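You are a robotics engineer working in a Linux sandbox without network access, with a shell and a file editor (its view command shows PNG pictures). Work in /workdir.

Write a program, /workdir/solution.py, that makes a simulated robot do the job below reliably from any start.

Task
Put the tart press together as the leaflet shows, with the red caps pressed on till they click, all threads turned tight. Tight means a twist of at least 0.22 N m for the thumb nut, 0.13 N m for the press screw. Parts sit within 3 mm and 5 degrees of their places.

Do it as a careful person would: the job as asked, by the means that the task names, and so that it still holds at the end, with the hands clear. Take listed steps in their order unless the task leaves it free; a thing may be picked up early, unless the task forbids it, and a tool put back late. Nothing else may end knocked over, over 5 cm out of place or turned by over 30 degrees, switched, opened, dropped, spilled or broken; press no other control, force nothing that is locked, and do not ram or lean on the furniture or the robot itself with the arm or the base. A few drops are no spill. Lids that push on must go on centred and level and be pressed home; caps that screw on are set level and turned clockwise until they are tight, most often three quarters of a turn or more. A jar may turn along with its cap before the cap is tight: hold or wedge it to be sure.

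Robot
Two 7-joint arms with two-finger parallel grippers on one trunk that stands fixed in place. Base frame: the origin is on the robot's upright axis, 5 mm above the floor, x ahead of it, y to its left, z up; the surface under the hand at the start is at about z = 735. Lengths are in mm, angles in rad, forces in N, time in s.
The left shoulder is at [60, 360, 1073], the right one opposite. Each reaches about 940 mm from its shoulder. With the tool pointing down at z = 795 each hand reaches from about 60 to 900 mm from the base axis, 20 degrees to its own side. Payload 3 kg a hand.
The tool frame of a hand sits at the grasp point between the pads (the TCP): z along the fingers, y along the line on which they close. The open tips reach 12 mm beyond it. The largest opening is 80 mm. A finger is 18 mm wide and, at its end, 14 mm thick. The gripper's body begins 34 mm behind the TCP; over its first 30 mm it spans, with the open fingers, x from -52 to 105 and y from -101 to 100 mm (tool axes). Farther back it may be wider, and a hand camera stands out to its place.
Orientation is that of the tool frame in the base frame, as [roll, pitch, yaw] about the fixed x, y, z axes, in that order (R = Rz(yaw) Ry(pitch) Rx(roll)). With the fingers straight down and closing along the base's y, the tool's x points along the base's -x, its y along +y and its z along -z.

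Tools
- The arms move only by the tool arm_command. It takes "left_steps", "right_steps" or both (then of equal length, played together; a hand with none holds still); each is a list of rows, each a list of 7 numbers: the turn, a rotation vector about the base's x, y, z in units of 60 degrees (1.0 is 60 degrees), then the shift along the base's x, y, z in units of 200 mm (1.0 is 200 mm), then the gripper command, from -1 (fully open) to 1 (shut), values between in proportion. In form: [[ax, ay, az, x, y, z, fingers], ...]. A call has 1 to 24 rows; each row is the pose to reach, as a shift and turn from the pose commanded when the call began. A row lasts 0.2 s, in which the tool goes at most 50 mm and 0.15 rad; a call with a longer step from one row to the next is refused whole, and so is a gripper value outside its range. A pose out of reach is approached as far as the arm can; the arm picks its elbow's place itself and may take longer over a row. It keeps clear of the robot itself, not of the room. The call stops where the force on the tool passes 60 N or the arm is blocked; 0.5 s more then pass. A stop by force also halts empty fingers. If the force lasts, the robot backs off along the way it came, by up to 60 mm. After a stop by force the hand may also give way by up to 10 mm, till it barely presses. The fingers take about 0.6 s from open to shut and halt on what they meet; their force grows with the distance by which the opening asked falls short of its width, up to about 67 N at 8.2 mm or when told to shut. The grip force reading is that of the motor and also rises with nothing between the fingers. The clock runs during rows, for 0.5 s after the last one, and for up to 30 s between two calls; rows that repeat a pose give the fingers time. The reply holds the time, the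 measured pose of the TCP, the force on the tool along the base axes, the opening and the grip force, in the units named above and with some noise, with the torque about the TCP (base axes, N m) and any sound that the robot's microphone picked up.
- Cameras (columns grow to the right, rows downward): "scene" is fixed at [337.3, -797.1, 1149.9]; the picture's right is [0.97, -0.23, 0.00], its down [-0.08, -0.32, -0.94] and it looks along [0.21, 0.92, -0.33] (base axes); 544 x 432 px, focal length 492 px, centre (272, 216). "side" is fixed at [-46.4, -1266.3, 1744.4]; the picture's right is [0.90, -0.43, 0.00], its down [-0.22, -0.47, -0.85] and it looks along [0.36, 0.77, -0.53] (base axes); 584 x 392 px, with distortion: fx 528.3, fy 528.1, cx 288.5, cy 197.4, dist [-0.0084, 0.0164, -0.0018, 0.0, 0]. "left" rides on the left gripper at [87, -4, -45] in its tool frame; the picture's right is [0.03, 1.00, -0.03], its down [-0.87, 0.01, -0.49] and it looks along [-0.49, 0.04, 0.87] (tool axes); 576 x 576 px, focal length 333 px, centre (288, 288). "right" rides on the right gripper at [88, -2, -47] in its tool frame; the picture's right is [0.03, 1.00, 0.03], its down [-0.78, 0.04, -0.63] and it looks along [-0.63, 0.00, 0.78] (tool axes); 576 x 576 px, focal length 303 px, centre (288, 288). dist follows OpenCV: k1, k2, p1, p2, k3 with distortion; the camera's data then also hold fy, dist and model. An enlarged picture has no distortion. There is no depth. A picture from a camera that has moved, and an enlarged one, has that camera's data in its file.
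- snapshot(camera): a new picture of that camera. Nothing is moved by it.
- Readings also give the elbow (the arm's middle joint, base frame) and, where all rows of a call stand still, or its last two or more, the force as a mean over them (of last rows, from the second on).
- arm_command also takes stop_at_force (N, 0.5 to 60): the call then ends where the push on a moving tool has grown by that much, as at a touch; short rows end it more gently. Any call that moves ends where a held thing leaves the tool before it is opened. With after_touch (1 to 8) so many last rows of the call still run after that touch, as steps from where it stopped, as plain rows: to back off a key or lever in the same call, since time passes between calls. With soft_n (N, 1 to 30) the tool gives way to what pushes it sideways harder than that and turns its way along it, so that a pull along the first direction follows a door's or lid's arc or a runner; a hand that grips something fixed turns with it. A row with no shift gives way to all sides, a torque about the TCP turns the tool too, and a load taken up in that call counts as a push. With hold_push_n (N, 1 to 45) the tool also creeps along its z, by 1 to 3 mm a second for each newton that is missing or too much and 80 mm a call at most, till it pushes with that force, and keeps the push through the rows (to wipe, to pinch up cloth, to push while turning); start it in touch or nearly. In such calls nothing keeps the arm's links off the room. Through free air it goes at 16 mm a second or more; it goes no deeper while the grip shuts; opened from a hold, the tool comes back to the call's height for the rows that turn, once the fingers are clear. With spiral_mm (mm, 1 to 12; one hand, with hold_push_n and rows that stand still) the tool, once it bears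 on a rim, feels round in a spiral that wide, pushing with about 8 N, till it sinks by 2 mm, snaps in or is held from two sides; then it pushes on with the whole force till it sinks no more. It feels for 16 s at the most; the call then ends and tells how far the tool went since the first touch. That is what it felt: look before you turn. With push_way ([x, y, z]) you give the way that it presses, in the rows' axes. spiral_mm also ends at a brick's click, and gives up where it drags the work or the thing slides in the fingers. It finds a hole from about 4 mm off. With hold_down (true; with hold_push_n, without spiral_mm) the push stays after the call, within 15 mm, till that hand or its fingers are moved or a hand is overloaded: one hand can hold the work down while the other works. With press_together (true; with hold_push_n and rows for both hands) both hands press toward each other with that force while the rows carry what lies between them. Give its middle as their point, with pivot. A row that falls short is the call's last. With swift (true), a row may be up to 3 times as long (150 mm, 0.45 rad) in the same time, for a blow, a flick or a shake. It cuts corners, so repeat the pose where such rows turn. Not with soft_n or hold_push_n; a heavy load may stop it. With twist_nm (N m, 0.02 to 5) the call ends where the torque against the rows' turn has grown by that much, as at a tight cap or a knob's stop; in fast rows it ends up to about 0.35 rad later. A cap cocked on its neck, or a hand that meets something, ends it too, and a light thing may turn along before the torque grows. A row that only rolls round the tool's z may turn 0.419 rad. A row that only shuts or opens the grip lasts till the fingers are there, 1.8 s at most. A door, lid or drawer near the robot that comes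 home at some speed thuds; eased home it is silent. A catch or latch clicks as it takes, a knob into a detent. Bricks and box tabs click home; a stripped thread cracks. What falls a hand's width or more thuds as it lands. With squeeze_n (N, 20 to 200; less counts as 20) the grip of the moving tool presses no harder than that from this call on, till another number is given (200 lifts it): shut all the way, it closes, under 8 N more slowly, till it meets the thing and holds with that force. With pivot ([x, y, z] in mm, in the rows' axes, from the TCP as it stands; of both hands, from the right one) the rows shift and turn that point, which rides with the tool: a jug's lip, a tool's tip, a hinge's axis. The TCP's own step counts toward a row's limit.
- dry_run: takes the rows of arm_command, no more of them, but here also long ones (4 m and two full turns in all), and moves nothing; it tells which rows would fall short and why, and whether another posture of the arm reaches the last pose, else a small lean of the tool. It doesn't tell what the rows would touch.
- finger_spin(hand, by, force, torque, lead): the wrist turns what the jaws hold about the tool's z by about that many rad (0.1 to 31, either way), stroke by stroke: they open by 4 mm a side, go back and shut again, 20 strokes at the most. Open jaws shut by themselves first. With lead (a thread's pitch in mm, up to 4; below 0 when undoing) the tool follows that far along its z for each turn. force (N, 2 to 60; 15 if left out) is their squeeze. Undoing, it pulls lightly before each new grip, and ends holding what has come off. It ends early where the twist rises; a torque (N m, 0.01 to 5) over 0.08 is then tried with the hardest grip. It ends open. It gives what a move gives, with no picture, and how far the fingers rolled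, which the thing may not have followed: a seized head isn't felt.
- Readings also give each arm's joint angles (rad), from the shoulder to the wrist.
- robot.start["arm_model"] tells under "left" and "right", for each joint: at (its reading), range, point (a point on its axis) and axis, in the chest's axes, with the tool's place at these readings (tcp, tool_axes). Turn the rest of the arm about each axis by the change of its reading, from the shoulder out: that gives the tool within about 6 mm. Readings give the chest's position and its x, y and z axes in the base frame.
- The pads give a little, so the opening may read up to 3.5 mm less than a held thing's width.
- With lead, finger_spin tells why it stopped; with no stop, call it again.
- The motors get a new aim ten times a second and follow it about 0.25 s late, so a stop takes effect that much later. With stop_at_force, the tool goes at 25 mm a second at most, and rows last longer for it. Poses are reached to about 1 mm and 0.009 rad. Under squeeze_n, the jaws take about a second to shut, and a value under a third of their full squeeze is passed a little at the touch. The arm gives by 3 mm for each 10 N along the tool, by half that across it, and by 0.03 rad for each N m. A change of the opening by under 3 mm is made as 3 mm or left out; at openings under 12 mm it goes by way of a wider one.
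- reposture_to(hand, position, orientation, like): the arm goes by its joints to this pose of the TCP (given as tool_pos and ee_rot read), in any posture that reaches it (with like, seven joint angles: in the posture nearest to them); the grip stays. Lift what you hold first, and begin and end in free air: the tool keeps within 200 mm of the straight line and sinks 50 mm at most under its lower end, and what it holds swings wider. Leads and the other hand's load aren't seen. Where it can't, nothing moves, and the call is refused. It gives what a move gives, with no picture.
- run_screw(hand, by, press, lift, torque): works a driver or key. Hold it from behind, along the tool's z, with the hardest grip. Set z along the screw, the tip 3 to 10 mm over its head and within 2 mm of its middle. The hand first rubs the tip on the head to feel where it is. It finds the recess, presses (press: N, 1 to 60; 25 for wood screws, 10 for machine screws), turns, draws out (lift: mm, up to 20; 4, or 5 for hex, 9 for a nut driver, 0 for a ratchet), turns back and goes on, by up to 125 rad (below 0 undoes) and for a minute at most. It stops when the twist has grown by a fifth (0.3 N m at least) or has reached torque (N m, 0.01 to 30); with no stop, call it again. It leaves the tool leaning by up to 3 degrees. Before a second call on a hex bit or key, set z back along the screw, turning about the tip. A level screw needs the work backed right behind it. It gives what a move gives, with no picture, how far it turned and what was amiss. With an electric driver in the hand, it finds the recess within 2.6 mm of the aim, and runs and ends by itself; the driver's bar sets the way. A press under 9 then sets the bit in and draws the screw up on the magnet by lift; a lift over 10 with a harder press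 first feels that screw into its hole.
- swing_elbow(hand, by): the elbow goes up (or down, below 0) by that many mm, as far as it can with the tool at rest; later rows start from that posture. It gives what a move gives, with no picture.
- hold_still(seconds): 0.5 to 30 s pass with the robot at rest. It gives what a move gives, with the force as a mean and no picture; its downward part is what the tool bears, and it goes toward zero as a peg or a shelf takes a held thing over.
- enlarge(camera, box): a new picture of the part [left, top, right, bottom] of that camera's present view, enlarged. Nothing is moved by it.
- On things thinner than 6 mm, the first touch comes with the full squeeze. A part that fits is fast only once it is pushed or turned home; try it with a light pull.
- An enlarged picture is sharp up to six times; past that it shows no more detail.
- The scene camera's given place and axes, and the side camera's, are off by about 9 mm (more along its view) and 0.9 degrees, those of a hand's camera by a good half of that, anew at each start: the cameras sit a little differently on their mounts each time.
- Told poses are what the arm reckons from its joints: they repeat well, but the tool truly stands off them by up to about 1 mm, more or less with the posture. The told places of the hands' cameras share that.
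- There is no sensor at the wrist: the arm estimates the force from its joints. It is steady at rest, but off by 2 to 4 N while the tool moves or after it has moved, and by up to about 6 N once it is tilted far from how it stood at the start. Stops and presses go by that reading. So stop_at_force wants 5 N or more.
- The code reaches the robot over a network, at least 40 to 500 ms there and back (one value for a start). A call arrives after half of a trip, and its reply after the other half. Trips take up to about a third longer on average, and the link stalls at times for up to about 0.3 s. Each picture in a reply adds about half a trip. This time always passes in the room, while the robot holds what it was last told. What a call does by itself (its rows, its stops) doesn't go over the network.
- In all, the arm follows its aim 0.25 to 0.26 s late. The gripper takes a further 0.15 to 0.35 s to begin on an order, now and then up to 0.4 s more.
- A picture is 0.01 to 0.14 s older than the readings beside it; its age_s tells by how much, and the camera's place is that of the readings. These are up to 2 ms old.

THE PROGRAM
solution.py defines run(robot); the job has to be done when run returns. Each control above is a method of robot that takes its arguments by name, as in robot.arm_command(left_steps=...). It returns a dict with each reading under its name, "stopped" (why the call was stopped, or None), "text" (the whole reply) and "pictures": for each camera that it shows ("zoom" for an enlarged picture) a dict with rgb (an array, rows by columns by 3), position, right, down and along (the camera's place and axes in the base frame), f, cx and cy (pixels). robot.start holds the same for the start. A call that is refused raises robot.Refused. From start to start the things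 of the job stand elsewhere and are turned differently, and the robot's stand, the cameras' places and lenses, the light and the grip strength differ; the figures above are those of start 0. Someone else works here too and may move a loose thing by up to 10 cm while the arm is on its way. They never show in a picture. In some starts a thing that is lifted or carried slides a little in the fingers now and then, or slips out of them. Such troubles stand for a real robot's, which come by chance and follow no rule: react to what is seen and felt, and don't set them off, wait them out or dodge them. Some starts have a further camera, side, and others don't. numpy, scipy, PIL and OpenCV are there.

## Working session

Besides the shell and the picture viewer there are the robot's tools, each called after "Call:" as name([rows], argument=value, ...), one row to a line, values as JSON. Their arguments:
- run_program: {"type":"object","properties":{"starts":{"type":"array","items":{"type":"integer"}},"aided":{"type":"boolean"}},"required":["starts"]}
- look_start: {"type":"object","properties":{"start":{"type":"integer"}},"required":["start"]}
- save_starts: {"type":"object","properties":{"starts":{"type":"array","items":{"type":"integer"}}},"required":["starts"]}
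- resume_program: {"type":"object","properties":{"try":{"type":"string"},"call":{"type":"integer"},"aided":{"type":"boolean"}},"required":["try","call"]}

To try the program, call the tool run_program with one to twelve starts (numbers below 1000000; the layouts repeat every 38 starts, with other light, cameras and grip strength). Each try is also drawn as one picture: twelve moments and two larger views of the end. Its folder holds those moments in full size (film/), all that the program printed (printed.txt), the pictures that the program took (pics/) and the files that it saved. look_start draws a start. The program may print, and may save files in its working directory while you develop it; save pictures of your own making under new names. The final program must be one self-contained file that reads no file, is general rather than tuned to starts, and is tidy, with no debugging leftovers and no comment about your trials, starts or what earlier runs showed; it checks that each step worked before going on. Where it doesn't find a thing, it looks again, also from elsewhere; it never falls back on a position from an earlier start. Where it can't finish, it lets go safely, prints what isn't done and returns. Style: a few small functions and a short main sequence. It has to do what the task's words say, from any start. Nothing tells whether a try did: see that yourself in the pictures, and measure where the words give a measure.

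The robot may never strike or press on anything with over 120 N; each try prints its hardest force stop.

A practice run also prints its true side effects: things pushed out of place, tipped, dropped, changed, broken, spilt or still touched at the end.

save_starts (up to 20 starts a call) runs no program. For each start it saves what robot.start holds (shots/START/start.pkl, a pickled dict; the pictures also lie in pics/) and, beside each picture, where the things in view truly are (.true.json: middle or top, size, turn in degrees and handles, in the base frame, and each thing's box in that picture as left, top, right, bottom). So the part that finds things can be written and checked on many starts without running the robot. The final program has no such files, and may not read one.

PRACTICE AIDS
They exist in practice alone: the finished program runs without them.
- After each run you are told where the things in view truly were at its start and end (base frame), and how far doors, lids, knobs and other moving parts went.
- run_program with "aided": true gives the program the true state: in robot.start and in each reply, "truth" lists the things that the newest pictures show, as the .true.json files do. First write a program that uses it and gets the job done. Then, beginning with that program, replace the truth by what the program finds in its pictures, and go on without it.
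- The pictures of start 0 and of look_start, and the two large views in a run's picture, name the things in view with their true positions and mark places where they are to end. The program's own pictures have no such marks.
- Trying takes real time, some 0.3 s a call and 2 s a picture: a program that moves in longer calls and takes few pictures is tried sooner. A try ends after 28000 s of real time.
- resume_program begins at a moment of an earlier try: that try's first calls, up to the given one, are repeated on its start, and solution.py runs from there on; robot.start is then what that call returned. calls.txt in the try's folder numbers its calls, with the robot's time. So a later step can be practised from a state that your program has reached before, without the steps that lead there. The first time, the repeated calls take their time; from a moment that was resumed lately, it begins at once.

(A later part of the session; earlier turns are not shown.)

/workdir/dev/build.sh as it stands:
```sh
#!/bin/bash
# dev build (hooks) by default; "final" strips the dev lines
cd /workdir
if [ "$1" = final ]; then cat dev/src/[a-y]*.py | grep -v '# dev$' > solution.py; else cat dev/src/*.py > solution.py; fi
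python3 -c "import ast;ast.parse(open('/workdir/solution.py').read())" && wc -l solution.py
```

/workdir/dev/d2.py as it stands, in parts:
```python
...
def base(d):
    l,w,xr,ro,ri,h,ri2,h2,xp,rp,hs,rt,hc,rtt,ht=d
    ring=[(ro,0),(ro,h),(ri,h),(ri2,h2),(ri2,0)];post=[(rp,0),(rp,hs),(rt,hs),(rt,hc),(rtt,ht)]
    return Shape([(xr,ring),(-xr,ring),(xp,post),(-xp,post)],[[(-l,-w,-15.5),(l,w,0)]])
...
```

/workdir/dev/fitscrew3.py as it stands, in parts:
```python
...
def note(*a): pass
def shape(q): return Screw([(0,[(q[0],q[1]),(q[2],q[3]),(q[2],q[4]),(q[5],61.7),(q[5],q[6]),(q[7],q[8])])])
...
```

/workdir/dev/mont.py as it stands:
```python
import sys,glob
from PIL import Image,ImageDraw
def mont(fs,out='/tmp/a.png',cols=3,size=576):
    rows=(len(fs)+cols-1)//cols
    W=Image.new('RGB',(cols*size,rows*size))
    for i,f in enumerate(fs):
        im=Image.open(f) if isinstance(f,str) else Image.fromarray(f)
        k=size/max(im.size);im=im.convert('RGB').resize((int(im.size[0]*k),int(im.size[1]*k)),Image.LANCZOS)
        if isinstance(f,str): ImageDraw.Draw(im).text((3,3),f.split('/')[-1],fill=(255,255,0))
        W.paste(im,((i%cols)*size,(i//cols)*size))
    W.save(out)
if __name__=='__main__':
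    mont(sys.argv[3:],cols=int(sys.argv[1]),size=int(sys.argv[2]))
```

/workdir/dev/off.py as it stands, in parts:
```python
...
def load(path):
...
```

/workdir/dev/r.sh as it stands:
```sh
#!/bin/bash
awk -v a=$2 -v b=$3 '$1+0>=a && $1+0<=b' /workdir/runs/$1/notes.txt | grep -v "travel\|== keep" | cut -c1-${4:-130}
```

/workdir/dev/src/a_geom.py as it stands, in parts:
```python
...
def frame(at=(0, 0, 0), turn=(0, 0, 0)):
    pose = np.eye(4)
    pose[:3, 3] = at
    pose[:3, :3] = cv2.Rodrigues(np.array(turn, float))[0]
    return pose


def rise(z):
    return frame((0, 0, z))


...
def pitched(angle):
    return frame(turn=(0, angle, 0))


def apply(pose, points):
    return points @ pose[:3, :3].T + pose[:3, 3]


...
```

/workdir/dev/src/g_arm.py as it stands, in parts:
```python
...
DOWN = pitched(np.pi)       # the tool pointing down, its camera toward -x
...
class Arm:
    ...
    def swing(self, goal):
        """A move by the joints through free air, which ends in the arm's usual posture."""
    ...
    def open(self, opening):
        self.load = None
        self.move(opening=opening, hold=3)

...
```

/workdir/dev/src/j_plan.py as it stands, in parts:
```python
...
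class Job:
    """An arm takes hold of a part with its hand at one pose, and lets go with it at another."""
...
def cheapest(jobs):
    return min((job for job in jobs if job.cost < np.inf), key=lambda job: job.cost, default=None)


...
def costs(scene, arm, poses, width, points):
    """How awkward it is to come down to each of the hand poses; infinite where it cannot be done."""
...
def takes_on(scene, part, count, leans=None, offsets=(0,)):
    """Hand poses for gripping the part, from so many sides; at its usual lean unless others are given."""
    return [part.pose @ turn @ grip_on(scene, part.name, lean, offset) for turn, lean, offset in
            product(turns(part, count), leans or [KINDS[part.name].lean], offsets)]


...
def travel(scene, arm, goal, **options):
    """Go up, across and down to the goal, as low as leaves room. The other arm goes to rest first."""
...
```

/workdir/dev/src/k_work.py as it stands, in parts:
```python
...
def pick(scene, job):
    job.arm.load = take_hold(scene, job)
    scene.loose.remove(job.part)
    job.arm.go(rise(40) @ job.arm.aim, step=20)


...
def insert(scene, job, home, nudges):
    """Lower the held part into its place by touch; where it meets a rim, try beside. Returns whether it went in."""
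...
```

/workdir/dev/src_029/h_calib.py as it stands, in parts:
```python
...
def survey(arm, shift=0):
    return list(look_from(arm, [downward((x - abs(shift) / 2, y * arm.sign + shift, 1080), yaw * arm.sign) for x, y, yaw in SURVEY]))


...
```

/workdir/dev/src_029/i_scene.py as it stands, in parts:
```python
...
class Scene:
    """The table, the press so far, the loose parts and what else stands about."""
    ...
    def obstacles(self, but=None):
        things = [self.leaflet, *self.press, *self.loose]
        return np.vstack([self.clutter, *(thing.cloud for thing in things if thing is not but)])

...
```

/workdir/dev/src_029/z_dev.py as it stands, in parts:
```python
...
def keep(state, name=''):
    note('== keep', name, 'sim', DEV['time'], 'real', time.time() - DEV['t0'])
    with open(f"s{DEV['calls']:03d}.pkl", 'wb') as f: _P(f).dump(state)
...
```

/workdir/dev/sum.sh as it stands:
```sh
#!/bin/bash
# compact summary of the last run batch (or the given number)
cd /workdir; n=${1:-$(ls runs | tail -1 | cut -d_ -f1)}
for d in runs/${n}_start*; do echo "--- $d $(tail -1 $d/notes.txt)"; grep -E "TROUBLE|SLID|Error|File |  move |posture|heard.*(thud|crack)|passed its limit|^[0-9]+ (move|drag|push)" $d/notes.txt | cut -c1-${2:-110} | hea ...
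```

Call:
run_program(starts=[1,3,4,5,6], aided=true)

```text
start 1: the program ran to its end; ended at 1560 s after 676 calls; force stops 0; side effects: none; picture: runs/032_start1/film.png
truly, at the start (base frame, mm): press die middle [714.0, -170.0, 758.0], turned -178.0 degrees; fluted tart tin middle [668.0, -114.0, 757.0], turned -142.0 degrees; press plunger middle [702.0, 253.0, 778.0], turned -140.0 degrees; stop sleeve middle [522.0, -320.0, 771.0], turned -88.0 degrees; guide bush middle [460.0, -182.0, 759.0], turned 49.0 degrees; press die middle [599.0, 406.0, 758.0], turned 68.0 degrees; fluted tart tin middle [558.0, 228.0, 757.0], turned -134.0 degrees; press plunger middle [391.0, 119.0, 778.0], turned 141.0 degrees; stop sleeve middle [545.0, -274.0, 771.0], turned -27.0 degrees; guide bush middle [664.0, -206.0, 759.0], turned 101.0 degrees; ram bar middle [659.0, 58.0, 754.0], turned -84.0 degrees; thrust pad middle [397.0, -126.0, 757.0], turned -92.0 degrees; press bridge middle [740.0, 29.0, 756.0], turned -88.0 degrees; plunger cap middle [454.0, 34.0, 757.0], turned 129.0 degrees; thumb nut middle [476.0, -269.0, 756.0], turned -166.0 degrees; plunger cap middle [318.0, -294.0, 757.0], turned 106.0 degrees
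truly, at the end (base frame, mm): press die middle [563.0, -29.0, 778.0], turned -115.0 degrees; fluted tart tin middle [559.0, 67.0, 783.0], turned 116.0 degrees; press plunger middle [559.0, 67.0, 806.0], turned 164.0 degrees; stop sleeve middle [555.0, 124.0, 791.0], turned -96.0 degrees; guide bush middle [556.0, 124.0, 824.0], turned 47.0 degrees; press die middle [558.0, 67.0, 778.0], turned 12.0 degrees; fluted tart tin middle [564.0, -29.0, 783.0], turned -102.0 degrees; press plunger middle [564.0, -28.0, 806.0], turned -157.0 degrees; stop sleeve middle [567.0, -85.0, 791.0], turned -54.0 degrees; guide bush middle [567.0, -85.0, 824.0], turned 100.0 degrees; ram bar middle [561.0, 19.0, 819.0], turned 93.0 degrees; thrust pad middle [561.0, 19.0, 826.0], turned -139.0 degrees; press bridge middle [561.0, 18.0, 876.0], turned -87.0 degrees; plunger cap middle [564.0, -28.0, 834.0], turned -173.0 degrees; thumb nut middle [567.0, -85.0, 888.0], turned 85.0 degrees; plunger cap middle [559.0, 67.0, 834.0], turned 54.0 degrees
The tart press is put together.

start 3: the program ran to its end; ended at 1797 s after 826 calls; force stops 0; side effects: none; picture: runs/032_start3/film.png
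truly, at the start (base frame, mm): press die middle [447.0, 325.0, 754.0], turned -175.0 degrees; fluted tart tin middle [822.0, -199.0, 754.0], turned 52.0 degrees; press plunger middle [527.0, -32.0, 773.0], turned -119.0 degrees; stop sleeve middle [493.0, 35.0, 766.0], turned -104.0 degrees; guide bush middle [385.0, -199.0, 755.0], turned 87.0 degrees; press die middle [438.0, -115.0, 754.0], turned 153.0 degrees; fluted tart tin middle [541.0, -99.0, 754.0], turned 102.0 degrees; press plunger middle [834.0, 365.0, 773.0], turned -107.0 degrees; stop sleeve middle [601.0, -167.0, 766.0], turned -173.0 degrees; guide bush middle [583.0, 309.0, 755.0], turned -8.0 degrees; ram bar middle [703.0, 83.0, 751.0], turned -96.0 degrees; thrust pad middle [423.0, 228.0, 754.0], turned 44.0 degrees; press bridge middle [775.0, 141.0, 753.0], turned -99.0 degrees; plunger cap middle [461.0, -354.0, 754.0], turned 62.0 degrees; thumb nut middle [801.0, -126.0, 753.0], turned 151.0 degrees; plunger cap middle [706.0, 394.0, 754.0], turned 164.0 degrees
truly, at the end (base frame, mm): press die middle [610.0, 88.0, 773.0], turned 126.0 degrees; fluted tart tin middle [619.0, -4.0, 778.0], turned 117.0 degrees; press plunger middle [619.0, -3.0, 801.0], turned -54.0 degrees; stop sleeve middle [624.0, -58.0, 785.0], turned -99.0 degrees; guide bush middle [605.0, 141.0, 818.0], turned 88.0 degrees; press die middle [619.0, -4.0, 773.0], turned -141.0 degrees; fluted tart tin middle [610.0, 88.0, 778.0], turned -2.0 degrees; press plunger middle [610.0, 87.0, 801.0], turned -161.0 degrees; stop sleeve middle [605.0, 141.0, 785.0], turned 167.0 degrees; guide bush middle [624.0, -58.0, 818.0], turned -8.0 degrees; ram bar middle [615.0, 42.0, 813.0], turned 95.0 degrees; thrust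 pad middle [614.0, 42.0, 819.0], turned -5.0 degrees; press bridge middle [614.0, 42.0, 867.0], turned 95.0 degrees; plunger cap middle [619.0, -3.0, 827.0], turned 133.0 degrees; thumb nut middle [624.0, -58.0, 878.0], turned 28.0 degrees; plunger cap middle [610.0, 87.0, 827.0], turned 115.0 degrees
Looking again: the left hand did not get where it was sent.
The tart press is put together.

start 4: the program ran to its end; ended at 737 s after 361 calls; force stops 0; side effects: none; picture: runs/032_start4/film.png
truly, at the start (base frame, mm): press die middle [407.0, 218.0, 754.0], turned -71.0 degrees; fluted tart tin middle [529.0, -118.0, 754.0], turned -156.0 degrees; press plunger middle [561.0, 553.0, 774.0], turned 57.0 degrees; stop sleeve middle [468.0, 27.0, 767.0], turned 13.0 degrees; guide bush middle [786.0, -218.0, 755.0], turned 100.0 degrees; press die middle [586.0, 471.0, 754.0], turned 66.0 degrees; fluted tart tin middle [355.0, 333.0, 754.0], turned -43.0 degrees; press plunger middle [778.0, 472.0, 774.0], turned -68.0 degrees; stop sleeve middle [510.0, 123.0, 767.0], turned -64.0 degrees; guide bush middle [795.0, -74.0, 755.0], turned 152.0 degrees; ram bar middle [754.0, 193.0, 751.0], turned 98.0 degrees; thrust pad middle [484.0, 198.0, 754.0], turned -178.0 degrees; press bridge middle [675.0, 216.0, 753.0], turned 109.0 degrees; plunger cap middle [593.0, 391.0, 754.0], turned 155.0 degrees; thumb nut middle [657.0, 73.0, 753.0], turned -40.0 degrees; plunger cap middle [645.0, 167.0, 754.0], turned 4.0 degrees
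truly, at the end (base frame, mm): press die middle [572.0, 240.0, 774.0], turned -128.0 degrees; fluted tart tin middle [529.0, -118.0, 754.0], turned -156.0 degrees; press plunger middle [561.0, 553.0, 774.0], turned 57.0 degrees; stop sleeve middle [468.0, 27.0, 767.0], turned 13.0 degrees; guide bush middle [459.0, -40.0, 755.0], turned 144.0 degrees; press die middle [586.0, 470.0, 772.0], turned 130.0 degrees; fluted tart tin middle [355.0, 333.0, 754.0], turned -43.0 degrees; press plunger middle [778.0, 472.0, 774.0], turned -68.0 degrees; stop sleeve middle [510.0, 123.0, 767.0], turned -64.0 degrees; guide bush middle [795.0, -74.0, 755.0], turned 152.0 degrees; ram bar middle [754.0, 193.0, 751.0], turned 98.0 degrees; thrust pad middle [484.0, 198.0, 754.0], turned -178.0 degrees; press bridge middle [675.0, 216.0, 753.0], turned 109.0 degrees; plunger cap middle [593.0, 391.0, 754.0], turned 155.0 degrees; thumb nut middle [657.0, 73.0, 753.0], turned -40.0 degrees; plunger cap middle [645.0, 167.0, 754.0], turned 4.0 degrees
Looking again: the left hand did not get where it was sent.
Looking again: the die is out of the hands' reach.
Looking again: the die is out of the hands' reach.
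Looking again: the die is out of the hands' reach.
Looking again: the die is out of the hands' reach.
Stopped: the die is out of the hands' reach. Not done: die, tin, plunger, sleeve, ram bar, bush, cap, pad, bridge, nut, screw.

start 5: the program ran to its end; ended at 2122 s after 859 calls; force stops 0; side effects: none; picture: runs/032_start5/film.png
truly, at the start (base frame, mm): press die middle [616.0, 401.0, 742.0], turned -177.0 degrees; fluted tart tin middle [546.0, -106.0, 741.0], turned 159.0 degrees; press plunger middle [520.0, -406.0, 760.0], turned 123.0 degrees; stop sleeve middle [660.0, 220.0, 754.0], turned -68.0 degrees; guide bush middle [678.0, -159.0, 743.0], turned 29.0 degrees; press die middle [543.0, 269.0, 742.0], turned 21.0 degrees; fluted tart tin middle [548.0, -26.0, 741.0], turned 135.0 degrees; press plunger middle [838.0, -208.0, 760.0], turned -172.0 degrees; stop sleeve middle [889.0, 374.0, 754.0], turned -140.0 degrees; guide bush middle [456.0, 54.0, 743.0], turned -25.0 degrees; ram bar middle [795.0, 154.0, 739.0], turned -75.0 degrees; thrust pad middle [419.0, 184.0, 741.0], turned 0.0 degrees; press bridge middle [714.0, -4.0, 741.0], turned 92.0 degrees; plunger cap middle [414.0, -298.0, 741.0], turned -46.0 degrees; thumb nut middle [691.0, 159.0, 741.0], turned -57.0 degrees; plunger cap middle [638.0, -209.0, 741.0], turned 6.0 degrees
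truly, at the end (base frame, mm): press die middle [621.0, 57.0, 760.0], turned 126.0 degrees; fluted tart tin middle [627.0, -31.0, 766.0], turned -153.0 degrees; press plunger middle [621.0, 57.0, 787.0], turned 67.0 degrees; stop sleeve middle [617.0, 111.0, 772.0], turned -73.0 degrees; guide bush middle [617.0, 110.0, 804.0], turned -94.0 degrees; press die middle [627.0, -31.0, 760.0], turned 87.0 degrees; fluted tart tin middle [621.0, 58.0, 766.0], turned 84.0 degrees; press plunger middle [627.0, -31.0, 787.0], turned -114.0 degrees; stop sleeve middle [630.0, -83.0, 772.0], turned 134.0 degrees; guide bush middle [630.0, -84.0, 804.0], turned -27.0 degrees; ram bar middle [624.0, 13.0, 799.0], turned 94.0 degrees; thrust pad middle [623.0, 13.0, 805.0], turned -51.0 degrees; press bridge middle [624.0, 14.0, 852.0], turned 94.0 degrees; plunger cap middle [621.0, 57.0, 813.0], turned -97.0 degrees; thumb nut middle [617.0, 110.0, 863.0], turned -113.0 degrees; plunger cap middle [627.0, -31.0, 813.0], turned 99.0 degrees
Looking again: the die is not between the fingers.
Looking again: the plunger is out of the hands' reach.
The tart press is put together.

start 6: the program ran to its end; ended at 1338 s after 738 calls; force stops 0; side effects: none; picture: runs/032_start6/film.png
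truly, at the start (base frame, mm): press die middle [632.0, -181.0, 751.0], turned -65.0 degrees; fluted tart tin middle [730.0, -146.0, 750.0], turned -67.0 degrees; press plunger middle [572.0, 191.0, 769.0], turned 165.0 degrees; stop sleeve middle [696.0, -269.0, 763.0], turned -19.0 degrees; guide bush middle [694.0, 85.0, 751.0], turned 22.0 degrees; press die middle [563.0, 300.0, 751.0], turned -112.0 degrees; fluted tart tin middle [570.0, -359.0, 750.0], turned -38.0 degrees; press plunger middle [515.0, -101.0, 769.0], turned 131.0 degrees; stop sleeve middle [701.0, 177.0, 763.0], turned 36.0 degrees; guide bush middle [730.0, -425.0, 751.0], turned -12.0 degrees; ram bar middle [808.0, 47.0, 747.0], turned 91.0 degrees; thrust pad middle [500.0, 47.0, 750.0], turned 140.0 degrees; press bridge middle [452.0, -134.0, 749.0], turned 110.0 degrees; plunger cap middle [636.0, 362.0, 750.0], turned -7.0 degrees; thumb nut middle [717.0, 9.0, 749.0], turned 6.0 degrees; plunger cap middle [746.0, -209.0, 750.0], turned 93.0 degrees
truly, at the end (base frame, mm): press die middle [619.0, 34.0, 769.0], turned 146.0 degrees; fluted tart tin middle [622.0, -57.0, 774.0], turned -45.0 degrees; press plunger middle [620.0, 33.0, 796.0], turned 112.0 degrees; stop sleeve middle [618.0, 87.0, 781.0], turned -19.0 degrees; guide bush middle [618.0, 87.0, 813.0], turned -155.0 degrees; press die middle [622.0, -57.0, 769.0], turned -31.0 degrees; fluted tart tin middle [619.0, 33.0, 774.0], turned -97.0 degrees; press plunger middle [622.0, -58.0, 796.0], turned -168.0 degrees; stop sleeve middle [622.0, -111.0, 781.0], turned 37.0 degrees; guide bush middle [623.0, -111.0, 813.0], turned -85.0 degrees; ram bar middle [621.0, -12.0, 808.0], turned -89.0 degrees; thrust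 pad middle [500.0, 47.0, 750.0], turned 140.0 degrees; press bridge middle [452.0, -134.0, 749.0], turned 110.0 degrees; plunger cap middle [622.0, -58.0, 823.0], turned 56.0 degrees; thumb nut middle [717.0, 9.0, 749.0], turned 6.0 degrees; plunger cap middle [620.0, 33.0, 823.0], turned 18.0 degrees
Looking again: the cap is not right down.
Looking again: the cap is not right down.
Looking again: the cap is not right down.
Looking again: the cap is not right down.
Looking again: the cap is not right down.
Stopped: the cap is not right down. Not done: cap, pad, bridge, nut, screw.
```

```bash
cd /workdir && dev/sum.sh
```

```text
--- runs/032_start1 676 == end sim 1560.20 real 1337.48
346 move cap right 5.85 [318.88 -294.09 749.04] [-0.94 0.00 0.34] [422.40 0.00 764.58] [-0.94 -0.00 0.34]
505    move right [0.69 0.01 0.53] [3.77 1.66 -188.22] [2.50 2.10 -2.90]
508 move nut left 5.56 [411.89 261.03 749.04] [-0.98 -0.00 0.20] [421.39 0.00 764.86] [-0.98 0.00 0.20]
580    move left [-0.07 0.74 0.27] [-1.27 2.23 -308.46] [-0.20 2.70 2.40]
583 move screw right 8.60 [704.79 -397.96 754.22] [-0.16 -0.99 -0.00] [375.91 0.68 793.81] [-0.16 -0.99 -0.00]
667    move right [0.03 -0.77 0.46] [-0.59 0.09 -297.53] [2.80 0.90 -0.70]
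--- runs/032_start3 826 == end sim 1796.70 real 1613.65
83 move die left 6.00 [446.63 324.74 745.07] [-0.98 0.00 0.20] [381.39 0.00 765.46] [-0.98 -0.00 0.20]
114    move left [0.35 -0.22 -0.07] [0.60 2.00 -3.59] [0.70 -0.70 -0.70]
114   TROUBLE <run_path>.Trouble: the left hand did not get where it was sent
186   held die [-1.36 -0.06 6.30] [0.05 -7.89 -0.00] 0.20 0.73 SLID
333 drag ram bar left 9.41 [703.38 83.10 745.07] [-0.11 -0.99 -0.00] [729.72 274.04 758.97] [-0.11 -0.99 -0.00
403 move bush right 5.32 [383.90 -199.27 745.07] [-0.98 -0.00 0.20] [461.39 0.00 767.35] [-0.98 -0.00 0.20]
491 move cap right 5.32 [460.38 -353.79 745.07] [-0.98 0.00 0.20] [461.39 0.00 760.72] [-0.98 -0.00 0.20]
542 move pad left 5.32 [422.36 227.16 745.07] [-0.98 -0.00 0.20] [461.39 0.00 765.93] [-0.98 -0.00 0.20]
669    move right [-0.46 0.11 -0.21] [1.59 -0.05 -59.24] [0.40 1.50 2.90]
672 move nut right 6.28 [915.14 -284.28 745.07] [0.86 -0.15 0.48] [460.58 3.30 760.92] [-0.15 -0.86 0.48]
732    move right [0.12 -0.28 0.01] [1.58 -0.21 -260.61] [-1.00 1.70 3.30]
735 move screw right 9.28 [710.62 -70.14 750.02] [0.58 -0.75 -0.33] [416.07 -2.32 787.80] [-0.12 -0.94 -0.33]
762   held screw [1.54 -0.00 1.30] [0.01 4.88 -0.01] 0.18 0.34 SLID
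817    move right [0.16 0.33 0.06] [-0.28 -5.02 -272.18] [-0.60 1.20 0.80]
327   down sleeve [1.00 0.00] [1.43 0.14 5.07] [0.70 -0.20 -0.90]
330   down sleeve [0.50 0.87] [1.53 0.14 1.57] [3.40 0.50 1.20]
--- runs/032_start4 361 == end sim 736.80 real 650.37
27   posture [0.25 0.13 0.06 2.22 -0.01 0.78 -1.25] ([[ 0.36  0.13 -0.04  2.22  0.01  0.78 -1.26]] [0.00])
30   posture [0.24 0.13 0.07 2.22 -0.01 0.79 -2.81] ([[ 0.35  0.13 -0.04  2.22  0.01  0.78 -2.83]] [0.00])
74    * arm_command {'heard': 'thud', 'stopped in row 4 (left hand)': 'the held thing left the tool; the comma
74    move left [0.26 -0.02 -0.42] [-3.59 2.00 -2.20] [0.20 1.70 1.10]
74   TROUBLE <run_path>.Trouble: the left hand did not get where it was sent
122 move die left 7.44 [406.49 217.94 744.38] [-0.98 -0.00 0.20] [701.39 -0.00 765.01] [-0.98 0.00 0.20]
292 move bush right 6.62 [787.08 -219.07 744.38] [-0.98 0.17 -0.00] [460.00 -40.00 767.10] [-0.82 -0.57 -0.00]
--- runs/032_start5 859 == end sim 2121.70 real 1938.24
90   TROUBLE <run_path>.Trouble: the die is not between the fingers
138 move die left 6.71 [470.73 331.33 732.11] [-0.98 -0.00 0.20] [381.39 0.00 752.30] [-0.98 0.00 0.20]
334 move sleeve left 6.43 [891.46 372.59 732.11] [-0.93 0.16 -0.34] [380.42 2.36 773.29] [0.16 0.93 -0.34]
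341   held sleeve [-0.72 0.05 -1.21] [-0.05 5.17 0.02] 0.73 0.85 SLID
511 move cap right 5.71 [414.40 -296.80 732.11] [-0.98 0.00 0.20] [421.39 0.00 747.67] [-0.98 0.00 0.20]
561 move pad left 5.60 [419.99 184.36 732.11] [-0.98 0.00 0.20] [461.39 40.00 752.76] [-0.98 -0.00 0.20]
625 drag bridge right 16.88 [714.84 -3.08 732.11] [-0.03 0.80 0.61] [767.21 -85.30 748.11] [-0.05 0.79 0.61]
728    move right [0.12 -0.49 0.38] [-2.01 -2.75 -283.33] [1.30 -0.70 0.70]
779    move left [0.38 -0.33 -0.37] [-0.47 3.02 -83.13] [-2.00 3.00 2.40]
850    move right [0.06 0.43 -0.22] [-1.58 0.25 -314.86] [1.80 0.10 0.50]
--- runs/032_start6 738 == end sim 1337.40 real 1214.34
83 move die right 7.88 [633.00 -180.95 741.06] [-0.17 -0.97 -0.20] [378.63 40.24 761.35] [-0.97 0.17 -0.20]
97   posture [1.06 0.06 -0.13 2.40 -0.30 0.62 1.34] ([[ 0.94  0.06 -0.02  2.4  -0.31  0.62  1.35]] [0.00])
248 push ram bar left 7.95 [808.63 46.72 741.06] [-0.98 -0.01 -0.20] [794.98 151.11 755.61] [-0.94 -0.27 -0.20
418   TROUBLE <run_path>.Trouble: the cap is not right down
480   TROUBLE <run_path>.Trouble: the cap is not right down
542   TROUBLE <run_path>.Trouble: the cap is not right down
604   TROUBLE <run_path>.Trouble: the cap is not right down
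666   TROUBLE <run_path>.Trouble: the cap is not right down
728   TROUBLE <run_path>.Trouble: the cap is not right down
```

```bash
cd /workdir && dev/r.sh 032_start6 375 480 110 | grep "cap" | grep -v "loose [0-9]" | tail -12; grep -h "twist\|thread\|down screw\|down nut\|seated screw" runs/032_start[135]/notes.txt | cut -c1-120; grep -h "pressed" runs/032*/notes.txt | awk '{printf "%s %s %s; ", $3,$4,$7}'; dev/r.sh 032_start3 114 114 200; dev/r.sh 032_start3 315 333 110
```

```text
393   loose cap [-0.64 0.11 -0.01] 0.87
396   held cap [-0.02 -0.02 0.21] [-0.02 -2.98 0.00] 0.81 0.83 
402   held cap [-0.27 0.13 -0.09] [0.07 -1.24 0.00] 0.71 0.72 
405   down cap [0.00 0.00] [0.31 0.18 0.04] [2.00 -0.80 -2.60]
408   seated cap [0.06 0.02 0.23] [-1.84 -1.65] 0.83
416   pressed cap 35 [0.94 -0.38 0.71] [-0.10 -1.10 1.50]
418   seated cap [-0.07 -0.11 2.82] [-4.07 -0.16] 0.82
418   TROUBLE <run_path>.Trouble: the cap is not right down
470   seated cap [-0.39 -0.63 -0.13] [-4.77 -0.09] 0.80
478   pressed cap 35 [0.71 -0.39 0.73] [-0.20 0.90 1.60]
480   seated cap [-0.06 -0.14 2.95] [-6.44 1.43] 0.82
480   TROUBLE <run_path>.Trouble: the cap is not right down
476   down nut [0.00 0.00] [-0.14 -0.42 7.95] [1.40 2.90 -1.20]
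478   thread -0.20 0.00 [-0.30 1.10 0.20]
498   twist False 0.32 [-0.13 0.14 -0.03] [0.90 1.30 -2.20] None
501   spin stop the twist at the wrist rose to the torque asked for
505   twist True 0.13 [-0.07 0.40 -0.10] [2.50 2.10 -2.90] stopped in row 12 (right hand): the torque grew by
546   down nut [0.00 0.00] [0.08 0.17 8.08] [-1.90 1.70 0.60]
548   thread -0.50 8.90 [-1.90 1.60 0.90]
551   down nut [0.00 0.00] [-0.02 0.07 7.78] [-5.30 2.90 0.70]
553   thread -0.20 0.00 [-2.80 1.50 1.60]
573   twist False 0.32 [-0.08 -0.72 -0.11] [-4.10 -0.90 -0.80] None
576   spin stop the twist at the wrist rose to the torque asked for
580   twist True 0.01 [-0.63 0.13 -0.14] [-0.20 2.70 2.40] stopped in row 3 (left hand): the torque grew by t
621   down screw [0.00 0.00] [0.32 -1.82 42.64] [3.60 0.00 -4.80]
623   thread -1.00 0.00 [-0.60 -1.60 -3.30]
626   seated screw [0.45 0.19 41.14] [5.16 -5.63] 0.56
663   spin stop the twist at the wrist rose to the torque asked for
667   twist True 0.02 [-0.14 0.23 0.09] [2.80 0.90 -0.70] stopped in row 5 (right hand): the torque grew by 
670   seated screw [-0.28 0.22 -0.71] [10.18 -0.96] 0.58
637   down nut [0.00 0.00] [-0.13 -0.13 6.39] [0.30 2.80 2.70]
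639   thread -0.20 0.00 [-0.90 0.40 1.90]
655   twist False 0.32 [-0.07 -0.04 0.05] [0.70 0.90 2.10] None
658   spin stop the twist at the wrist rose to the torque asked for
662   twist False 0.29 [-0.24 0.14 0.92] [-1.80 1.70 2.00] None
665   spin stop the twist at the wrist rose to the torque asked for
669   twist True 0.26 [0.21 0.05 0.09] [0.40 1.50 2.90] stopped in row 20 (right hand): the torque grew by
707   down nut [0.00 0.00] [-0.46 -0.69 6.73] [-1.00 0.80 1.80]
709   thread -0.10 0.00 [-1.00 1.90 0.70]
725   twist False 0.32 [-0.16 0.01 0.03] [1.30 2.20 0.00] None
728   spin stop the twist at the wrist rose to the torque asked for
732   twist True 0.06 [-0.56 -0.05 -0.26] [-1.00 1.70 3.30] stopped in row 6 (right hand): the torque grew by 
771   down screw [0.00 0.00] [0.54 0.40 41.13] [0.30 4.50 2.40]
773   thread -1.00 0.00 [2.60 3.80 1.10]
776   seated screw [0.20 0.49 39.40] [7.62 -2.89] 0.58
813   spin stop the twist at the wrist rose to the torque asked for
817   twist True 0.05 [-0.18 -0.02 0.20] [-0.60 1.20 0.80] stopped in row 6 (right hand): the torque grew by 
820   seated screw [0.19 -0.15 -0.00] [4.73 -5.10] 0.43
685   down nut [0.00 0.00] [0.18 0.20 6.89] [1.70 -0.20 0.20]
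687   thread -0.20 0.00 [2.50 1.00 -2.20]
707   twist False 0.31 [-0.14 0.37 0.11] [1.70 0.30 0.10] None
710   spin stop the twist at the wrist rose to the torque asked for
714   twist False 0.30 [0.17 0.39 0.34] [2.80 -1.30 1.30] None
717   spin stop the twist at the wrist rose to the torque asked for
721   twist False 0.31 [-0.25 0.42 0.52] [1.80 -0.10 0.30] None
724   spin stop the twist at the wrist rose to the torque asked for
728   twist True 0.04 [-0.13 0.33 0.04] [1.30 -0.70 0.70] stopped in row 5 (right hand): the torque grew by 
750   down nut [0.00 0.00] [-0.42 -0.43 7.63] [0.70 -0.10 -0.40]
752   thread -0.10 0.00 [-1.00 -0.60 0.60]
772   twist False 0.32 [0.02 -0.11 0.03] [-2.60 -2.70 -0.70] None
775   spin stop the twist at the wrist rose to the torque asked for
779   twist True 0.24 [-0.29 -0.01 0.01] [-2.00 3.00 2.40] stopped in row 18 (left hand): the torque grew by 
801   down screw [0.00 0.00] [0.88 0.77 37.66] [4.60 0.90 1.10]
803   thread -1.50 0.10 [3.60 -0.50 0.50]
806   seated screw [-0.14 0.39 36.95] [7.13 3.53] 0.62
843   twist False 0.32 [-0.12 0.43 0.07] [1.60 1.00 -0.30] None
846   spin stop the twist at the wrist rose to the torque asked for
850   twist True 0.01 [0.04 0.35 0.18] [1.80 0.10 0.50] stopped in row 3 (right hand): the torque grew by 
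853   seated screw [-0.06 -0.02 -0.37] [7.48 6.05] 0.52
bush 35 1.01]; bush 45 1.01]; bush 52 1.01]; bush 35 0.64]; cap 35 0.07]; cap 35 0.03]; pad 35 0.19]; bush 35 3.37]; bush 45 1.77]; bush 52 1.57]; bush 35 5.07]; bush 45 0.57]; cap 35 1.11]; cap 35 0.52]; pad 35 1.27]; pad 45 0.77]; bush 35 2.02]; bush 45 1.92]; bush 52 1.82]; bush 35 2.01]; bush 45 1.81]; bush 52 1.91]; cap 35 2.07]; cap 45 1.07]; cap 35 1.86]; cap 45 0.86]; pad 35 1.21]; pad 45 0.91]; bush 35 5.54]; bush 45 1.64]; bush 52 1.14]; bush 35 1.33]; bush 45 1.13]; bush 52 1.33]; cap 35 0.40]; cap 35 0.71]; cap 35 0.73]; cap 35 0.45]; cap 35 0.64]; cap 35 0.72]; cap 35 0.79]; 114    * arm_command {'stopped in row 3 (left hand)': 'the held thing left the tool; the commanded pose is now the measured one'}
114    move left [0.35 -0.22 -0.07] [0.60 2.00 -3.59] [0.70 -0.70 -0.70]
114   TROUBLE <run_path>.Trouble: the left hand did not get where it was sent
318   held sleeve [-0.61 0.07 0.33] [0.03 -4.24 -0.00] 0.93 0.89 
318   base [0.26 0.02 0.13] -0.15 0.74
321   down sleeve [0.00 0.00] [0.83 -0.06 37.27] [2.80 -0.80 -1.00]
324   down sleeve [0.00 0.00] [1.23 0.24 15.37] [3.10 -0.20 -1.20]
327   down sleeve [1.00 0.00] [1.43 0.14 5.07] [0.70 -0.20 -0.90]
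330   down sleeve [0.50 0.87] [1.53 0.14 1.57] [3.40 0.50 1.20]
333   base [-0.06 0.16 -0.02] -0.41 0.71
333   seated sleeve [-0.09 -0.23 0.34] [-9.58 1.59] 0.78
333 drag ram bar left 9.41 [703.38 83.10 745.07] [-0.11 -0.99 -0.00] [729.72 274.04 758.97] [-0.11 -0.99 -0.00
```

```bash
cd /workdir && grep "loose [0-9]" runs/032_start4/notes.txt | cut -c1-110; dev/r.sh 032_start5 180 330 150 | grep "loose [0-9]\|mount pl"; python3 - <<'E'
import cv2,glob,sys
sys.path.insert(0,'dev')
from mont import mont
ims=[cv2.imread(glob.glob(f'runs/032_start6/o{t}_*')[0])[...,::-1] for t in (393,402,408,418)]
import numpy as np
out=[]
for im in ims:
    m=np.argwhere((im[...,0]>200)&(im[...,2]>200)&(im[...,1]<110)).mean(0).astype(int); out.append(im[m[0]-60:m[0]+60,m[1]-60:m[1]+60].copy())
mont(out,cols=4,size=360)
E
```

```text
64 loose 18 ((blo 629 -98 0.52) (scr 610 -21 1.77) (plu 561 552 0.77) (plu 779 471 0.86) (cap 644 166 1.15) (b
122 loose 18 ((blo 629 -98 0.52) (die 688 -396 1.27) (scr 609 -20 1.76) (plu 561 552 0.73) (plu 779 471 0.83) 
204 loose 17 ((blo 629 -97 0.48) (die 693 -398 1.23) (scr 609 -20 1.77) (plu 561 552 0.78) (plu 779 471 0.85) 
248 loose 17 ((blo 629 -97 0.53) (die 689 -394 1.37) (scr 610 -21 1.77) (plu 561 552 0.75) (plu 779 471 0.88) 
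292 loose 17 ((blo 629 -98 0.53) (die 814 -292 1.32) (scr 609 -20 1.81) (plu 561 552 0.71) (plu 779 471 0.80) 
355 loose 16 ((blo 631 -101 0.55) (die 815 -307 1.28) (nut 437 26 1.40) (scr 610 -20 1.87) (plu 561 552 0.77) 
214 mount plunger right 3.28 [521.16 -406.23 732.11] [-1.00 0.00 -0.00] [619.90 56.14 792.73] [-0.56 0.83 -0.00]
280 loose 13 ((blo 757 -296 0.68) (scr 571 -300 1.83) (plu 840 -206 0.92) (nut 691 157 1.21) (bus 456 55 1.23) (bus 678 -157 1.30) (sle 660 218 1.30) 
280 mount plunger right 3.76 [840.27 -206.21 732.11] [-1.00 -0.09 -0.00] [626.29 -30.40 792.23] [-0.44 -0.90 -0.00]<stdin>:8: RuntimeWarning: Mean of empty slice.
numpy/_core/_methods.py:136: RuntimeWarning: invalid value encountered in divide
  ret = um.true_divide(
<stdin>:8: RuntimeWarning: invalid value encountered in cast
<stdin>:8: RuntimeWarning: overflow encountered in scalar subtract
Traceback (most recent call last):
  File "<stdin>", line 9, in <module>
  File "/workdir/dev/mont.py", line 8, in mont
    k=size/max(im.size);im=im.convert('RGB').resize((int(im.size[0]*k),int(im.size[1]*k)),Image.LANCZOS)
      ~~~~^~~~~~~~~~~~~
ZeroDivisionError: division by zero
```

View /tmp/a.png

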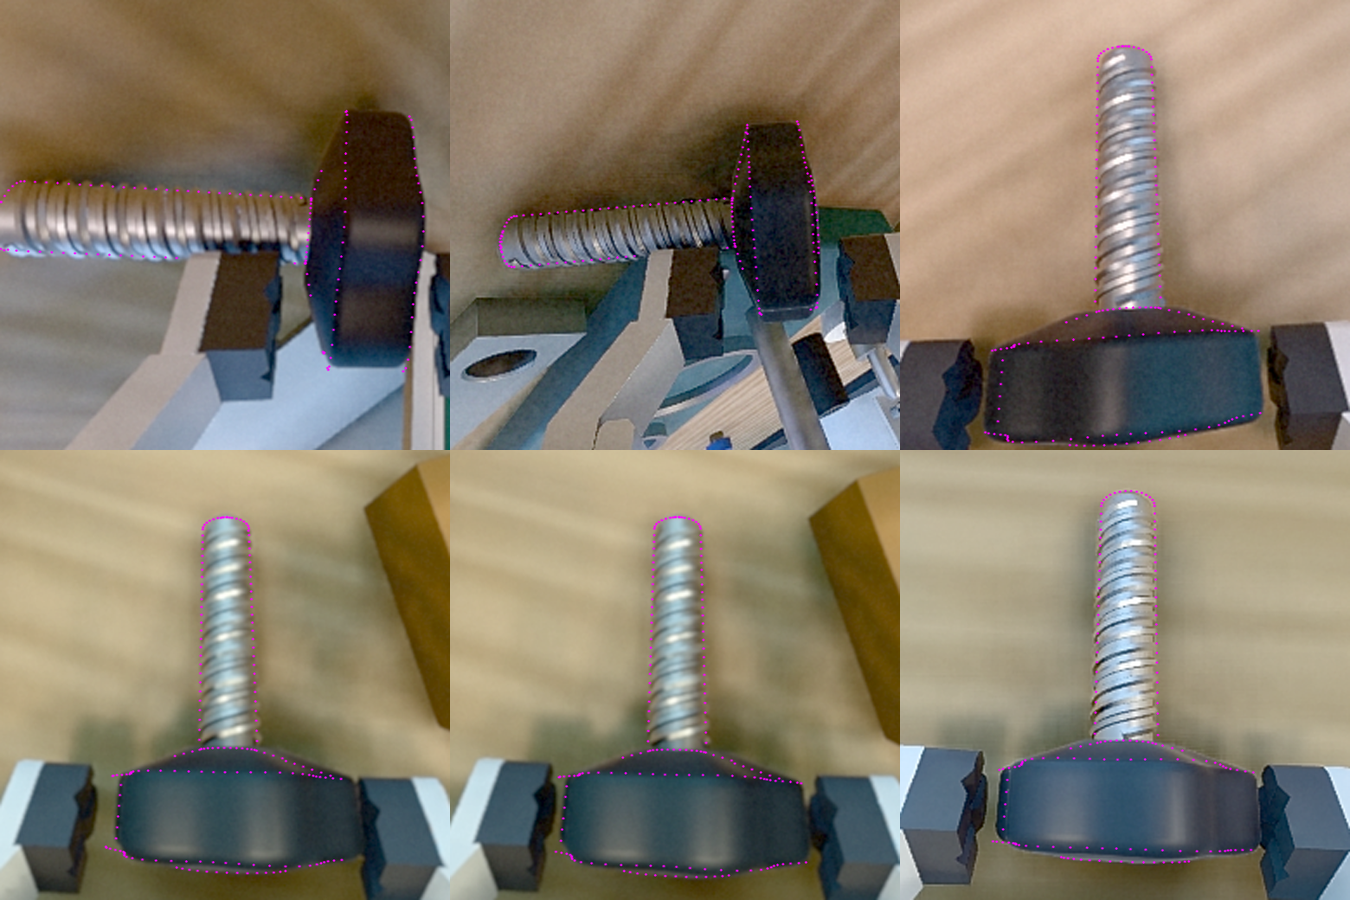

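```bash
cd /workdir && cat > dev/exp_drop.py <<'E'
def _run(robot):
    scene = Scene([Arm(robot, "left"), Arm(robot, "right")]); keep(scene)
    rng = np.random.default_rng(int(scene.base.at[0] * 10))
    parts = [p for p in scene.loose if not p.shape.boxes and p.name != 'screw']; rng.shuffle(parts)
    for n, part in enumerate(parts[:13]):
        width, points = scene.width(part.name), scene.obstacles(part)
        takes = takes_on(scene, part, 24, (0.8,) if n % 3 else (0.2,))
        job = cheapest(Job('move', c.min(), arm, part, width, takes[c.argmin()]) for arm in scene.arms for c in [costs(scene, arm, takes, width, points)])
        if not job: continue
        try:
            pick(scene, job)
            tree = cKDTree(scene.obstacles()[:, :2]); spots = rng.uniform((430, -50), (720, 420), (12, 2)) * (1, job.arm.sign)
            at = spots[tree.query(spots)[0].argmax()] if n % 4 else apply(scene.base.pose, np.array([rng.uniform(-130, 130), rng.uniform(-35, 35), 0]))[:2]
            pose = frame((*at, scene.table + (130 if n % 4 else 200)), (0, 0, -0.4 * job.arm.sign)) @ pitched(-0.8 if n % 4 else 0) @ DOWN
            if not np.isfinite(costs(scene, job.arm, [pose], 70, scene.obstacles())[0]): pose = rise(80) @ pose
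            travel(scene, job.arm, pose); job.arm.open(80); note('dropped', part.name, at)
            scene.clutter = np.vstack([scene.clutter, [[*at, scene.table + 20]]])
        except Trouble as t:
            note('skip', t); job.arm.open(80)
    for arm in scene.arms: travel(scene, arm, arm.rest)
    keep(scene)
    for shift in (-25, 25):
        for arm in scene.arms:
            survey(arm, shift); arm.swing(arm.rest)
E
cp dev/exp_drop.py dev/exp.py; dev/build.sh
```

```text
1490 solution.py
```

Call:
run_program(starts=[7,8,9,10], aided=true)

```text
start 7: the program ran to its end; ended at 540 s after 329 calls; force stops 0; side effects: press stop on the floor; press pad was dropped, not set down; picture: runs/033_start7/film.png
truly, at the start (base frame, mm): press die middle [503.0, -248.0, 744.0], turned 147.0 degrees; fluted tart tin middle [677.0, -268.0, 744.0], turned -27.0 degrees; press plunger middle [645.0, 287.0, 763.0], turned -3.0 degrees; stop sleeve middle [415.0, -116.0, 756.0], turned -9.0 degrees; guide bush middle [556.0, -288.0, 745.0], turned 81.0 degrees; press die middle [787.0, 176.0, 744.0], turned -82.0 degrees; fluted tart tin middle [494.0, -54.0, 744.0], turned 4.0 degrees; press plunger middle [563.0, 245.0, 763.0], turned 24.0 degrees; stop sleeve middle [825.0, -241.0, 756.0], turned 155.0 degrees; guide bush middle [698.0, 404.0, 745.0], turned 141.0 degrees; ram bar middle [762.0, -27.0, 741.0], turned 100.0 degrees; thrust pad middle [459.0, -18.0, 744.0], turned 154.0 degrees; press bridge middle [684.0, 104.0, 743.0], turned 99.0 degrees; plunger cap middle [713.0, -191.0, 744.0], turned -159.0 degrees; thumb nut middle [425.0, 187.0, 743.0], turned 137.0 degrees; plunger cap middle [653.0, -197.0, 744.0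], turned 2.0 degrees
truly, at the end (base frame, mm):

start 8: the program ran to its end; ended at 655 s after 342 calls; force stops 1, the hardest at 75 N; side effects: screw stand was pushed out of place; press die was dropped, not set down; picture: runs/033_start8/film.png
truly, at the start (base frame, mm): press die middle [446.0, -85.0, 748.0], turned 53.0 degrees; fluted tart tin middle [551.0, -311.0, 747.0], turned -158.0 degrees; press plunger middle [677.0, -300.0, 767.0], turned 145.0 degrees; stop sleeve middle [410.0, 101.0, 760.0], turned 113.0 degrees; guide bush middle [352.0, -41.0, 749.0], turned 138.0 degrees; press die middle [444.0, -255.0, 748.0], turned 111.0 degrees; fluted tart tin middle [525.0, 262.0, 747.0], turned -110.0 degrees; press plunger middle [772.0, -314.0, 767.0], turned 127.0 degrees; stop sleeve middle [842.0, 222.0, 760.0], turned 40.0 degrees; guide bush middle [403.0, -439.0, 749.0], turned -64.0 degrees; ram bar middle [750.0, -84.0, 745.0], turned -99.0 degrees; thrust pad middle [752.0, 206.0, 748.0], turned 102.0 degrees; press bridge middle [681.0, -41.0, 747.0], turned 88.0 degrees; plunger cap middle [685.0, 189.0, 747.0], turned 168.0 degrees; thumb nut middle [566.0, -230.0, 747.0], turned 1.0 degrees; plunger cap middle [721.0, -410.0, 747.0], turned -150.0 degrees
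truly, at the end (base frame, mm):

start 9: the program ran to its end; ended at 577 s after 314 calls; force stops 0; side effects: press pad was dropped, not set down; picture: runs/033_start9/film.png
truly, at the start (base frame, mm): press die middle [873.0, -316.0, 748.0], turned -7.0 degrees; fluted tart tin middle [504.0, -30.0, 748.0], turned -46.0 degrees; press plunger middle [651.0, 179.0, 767.0], turned -39.0 degrees; stop sleeve middle [765.0, -254.0, 760.0], turned 73.0 degrees; guide bush middle [454.0, 199.0, 749.0], turned -155.0 degrees; press die middle [521.0, 55.0, 748.0], turned 50.0 degrees; fluted tart tin middle [799.0, 240.0, 748.0], turned -180.0 degrees; press plunger middle [708.0, 285.0, 767.0], turned 61.0 degrees; stop sleeve middle [792.0, -299.0, 760.0], turned 114.0 degrees; guide bush middle [668.0, -430.0, 749.0], turned -106.0 degrees; ram bar middle [807.0, -18.0, 745.0], turned 104.0 degrees; thrust pad middle [535.0, -430.0, 748.0], turned -65.0 degrees; press bridge middle [708.0, -26.0, 747.0], turned -100.0 degrees; plunger cap middle [456.0, -136.0, 748.0], turned 45.0 degrees; thumb nut middle [721.0, -248.0, 747.0], turned 143.0 degrees; plunger cap middle [657.0, -276.0, 748.0], turned -91.0 degrees
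truly, at the end (base frame, mm):

start 10: the program ran to its end; ended at 567 s after 325 calls; force stops 0; side effects: press stop on the floor; screw stand was pushed out of place; press die was dropped, not set down; press die was dropped, not set down; press punch was dropped, not set down; press punch was dropped, not set down; picture: runs/033_start10/film.png
truly, at the start (base frame, mm): press die middle [701.0, 333.0, 749.0], turned -30.0 degrees; fluted tart tin middle [765.0, 373.0, 748.0], turned 48.0 degrees; press plunger middle [674.0, 229.0, 768.0], turned -171.0 degrees; stop sleeve middle [730.0, -253.0, 761.0], turned 26.0 degrees; guide bush middle [467.0, -137.0, 750.0], turned -174.0 degrees; press die middle [695.0, -191.0, 749.0], turned 165.0 degrees; fluted tart tin middle [522.0, 311.0, 748.0], turned -11.0 degrees; press plunger middle [466.0, 239.0, 768.0], turned -7.0 degrees; stop sleeve middle [430.0, 66.0, 761.0], turned -132.0 degrees; guide bush middle [652.0, 44.0, 750.0], turned -171.0 degrees; ram bar middle [702.0, 46.0, 745.0], turned -88.0 degrees; thrust pad middle [793.0, -142.0, 748.0], turned -176.0 degrees; press bridge middle [752.0, 59.0, 747.0], turned -88.0 degrees; plunger cap middle [761.0, -315.0, 748.0], turned -28.0 degrees; thumb nut middle [517.0, 30.0, 747.0], turned 13.0 degrees; plunger cap middle [662.0, -63.0, 748.0], turned 157.0 degrees
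truly, at the end (base frame, mm): press die middle [509.0, 386.0, 749.0], turned -125.0 degrees; fluted tart tin middle [740.0, 252.0, 748.0], turned 31.0 degrees; press plunger middle [600.0, -4.0, 784.0], turned -100.0 degrees; stop sleeve middle [196.0, -189.0, 11.0], turned 32.0 degrees; guide bush middle [467.0, -137.0, 750.0], turned -174.0 degrees; press die middle [490.0, 62.0, 749.0], turned 128.0 degrees; fluted tart tin middle [522.0, 311.0, 748.0], turned -11.0 degrees; press plunger middle [414.0, 153.0, 755.0], turned 173.0 degrees; stop sleeve middle [585.0, 366.0, 751.0], turned -26.0 degrees; guide bush middle [652.0, 44.0, 750.0], turned -171.0 degrees; ram bar middle [702.0, 46.0, 745.0], turned -88.0 degrees; thrust pad middle [163.0, -21.0, 55.0], turned -83.0 degrees; press bridge middle [752.0, 60.0, 747.0], turned -87.0 degrees; plunger cap middle [610.0, 35.0, 768.0], turned 101.0 degrees; thumb nut middle [735.0, -10.0, 758.0], turned 30.0 degrees; plunger cap middle [662.0, -63.0, 748.0], turned 157.0 degrees
```

```bash
cd /workdir && rm dev/exp.py; for s in 7 8 9 10; do echo $s $(grep -c dropped runs/033_start$s/notes.txt) $(ls runs/033_start$s/ | grep 's[0-9]*.pkl'); grep "skip\|left the tool" runs/033_start$s/notes.txt | cut -c1-120; done; python3 - <<'E'
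import pickle
L=pickle.load(open('/workdir/runs/033_start7/log.pkl','rb')); print(L[-1]['truth'][:2])
E
```

```text
7 10 s064.pkl s241.pkl
91    * reposture_to {'heard': 'thud', 'stopped (left hand)': 'the held thing left the tool; the commanded pose is now t
91 skip the left arm did not get where it was sent
234 skip something is in the way of the cap
8 10 s064.pkl s254.pkl
192 skip the nut is not where it was
218    * reposture_to {'heard': 'thud', 'stopped (right hand)': 'the held thing left the tool; the commanded pose is now
218 skip the right arm did not get where it was sent
234 skip the left hand did not get where it was sent
9 9 s064.pkl s226.pkl
87 skip something is in the way of the plunger
185 skip the plunger is not where it was
206 skip the tin is not where it was
10 9 s064.pkl s237.pkl
170 skip the left hand did not get where it was sent
197 skip something is in the way of the tin
[]
```

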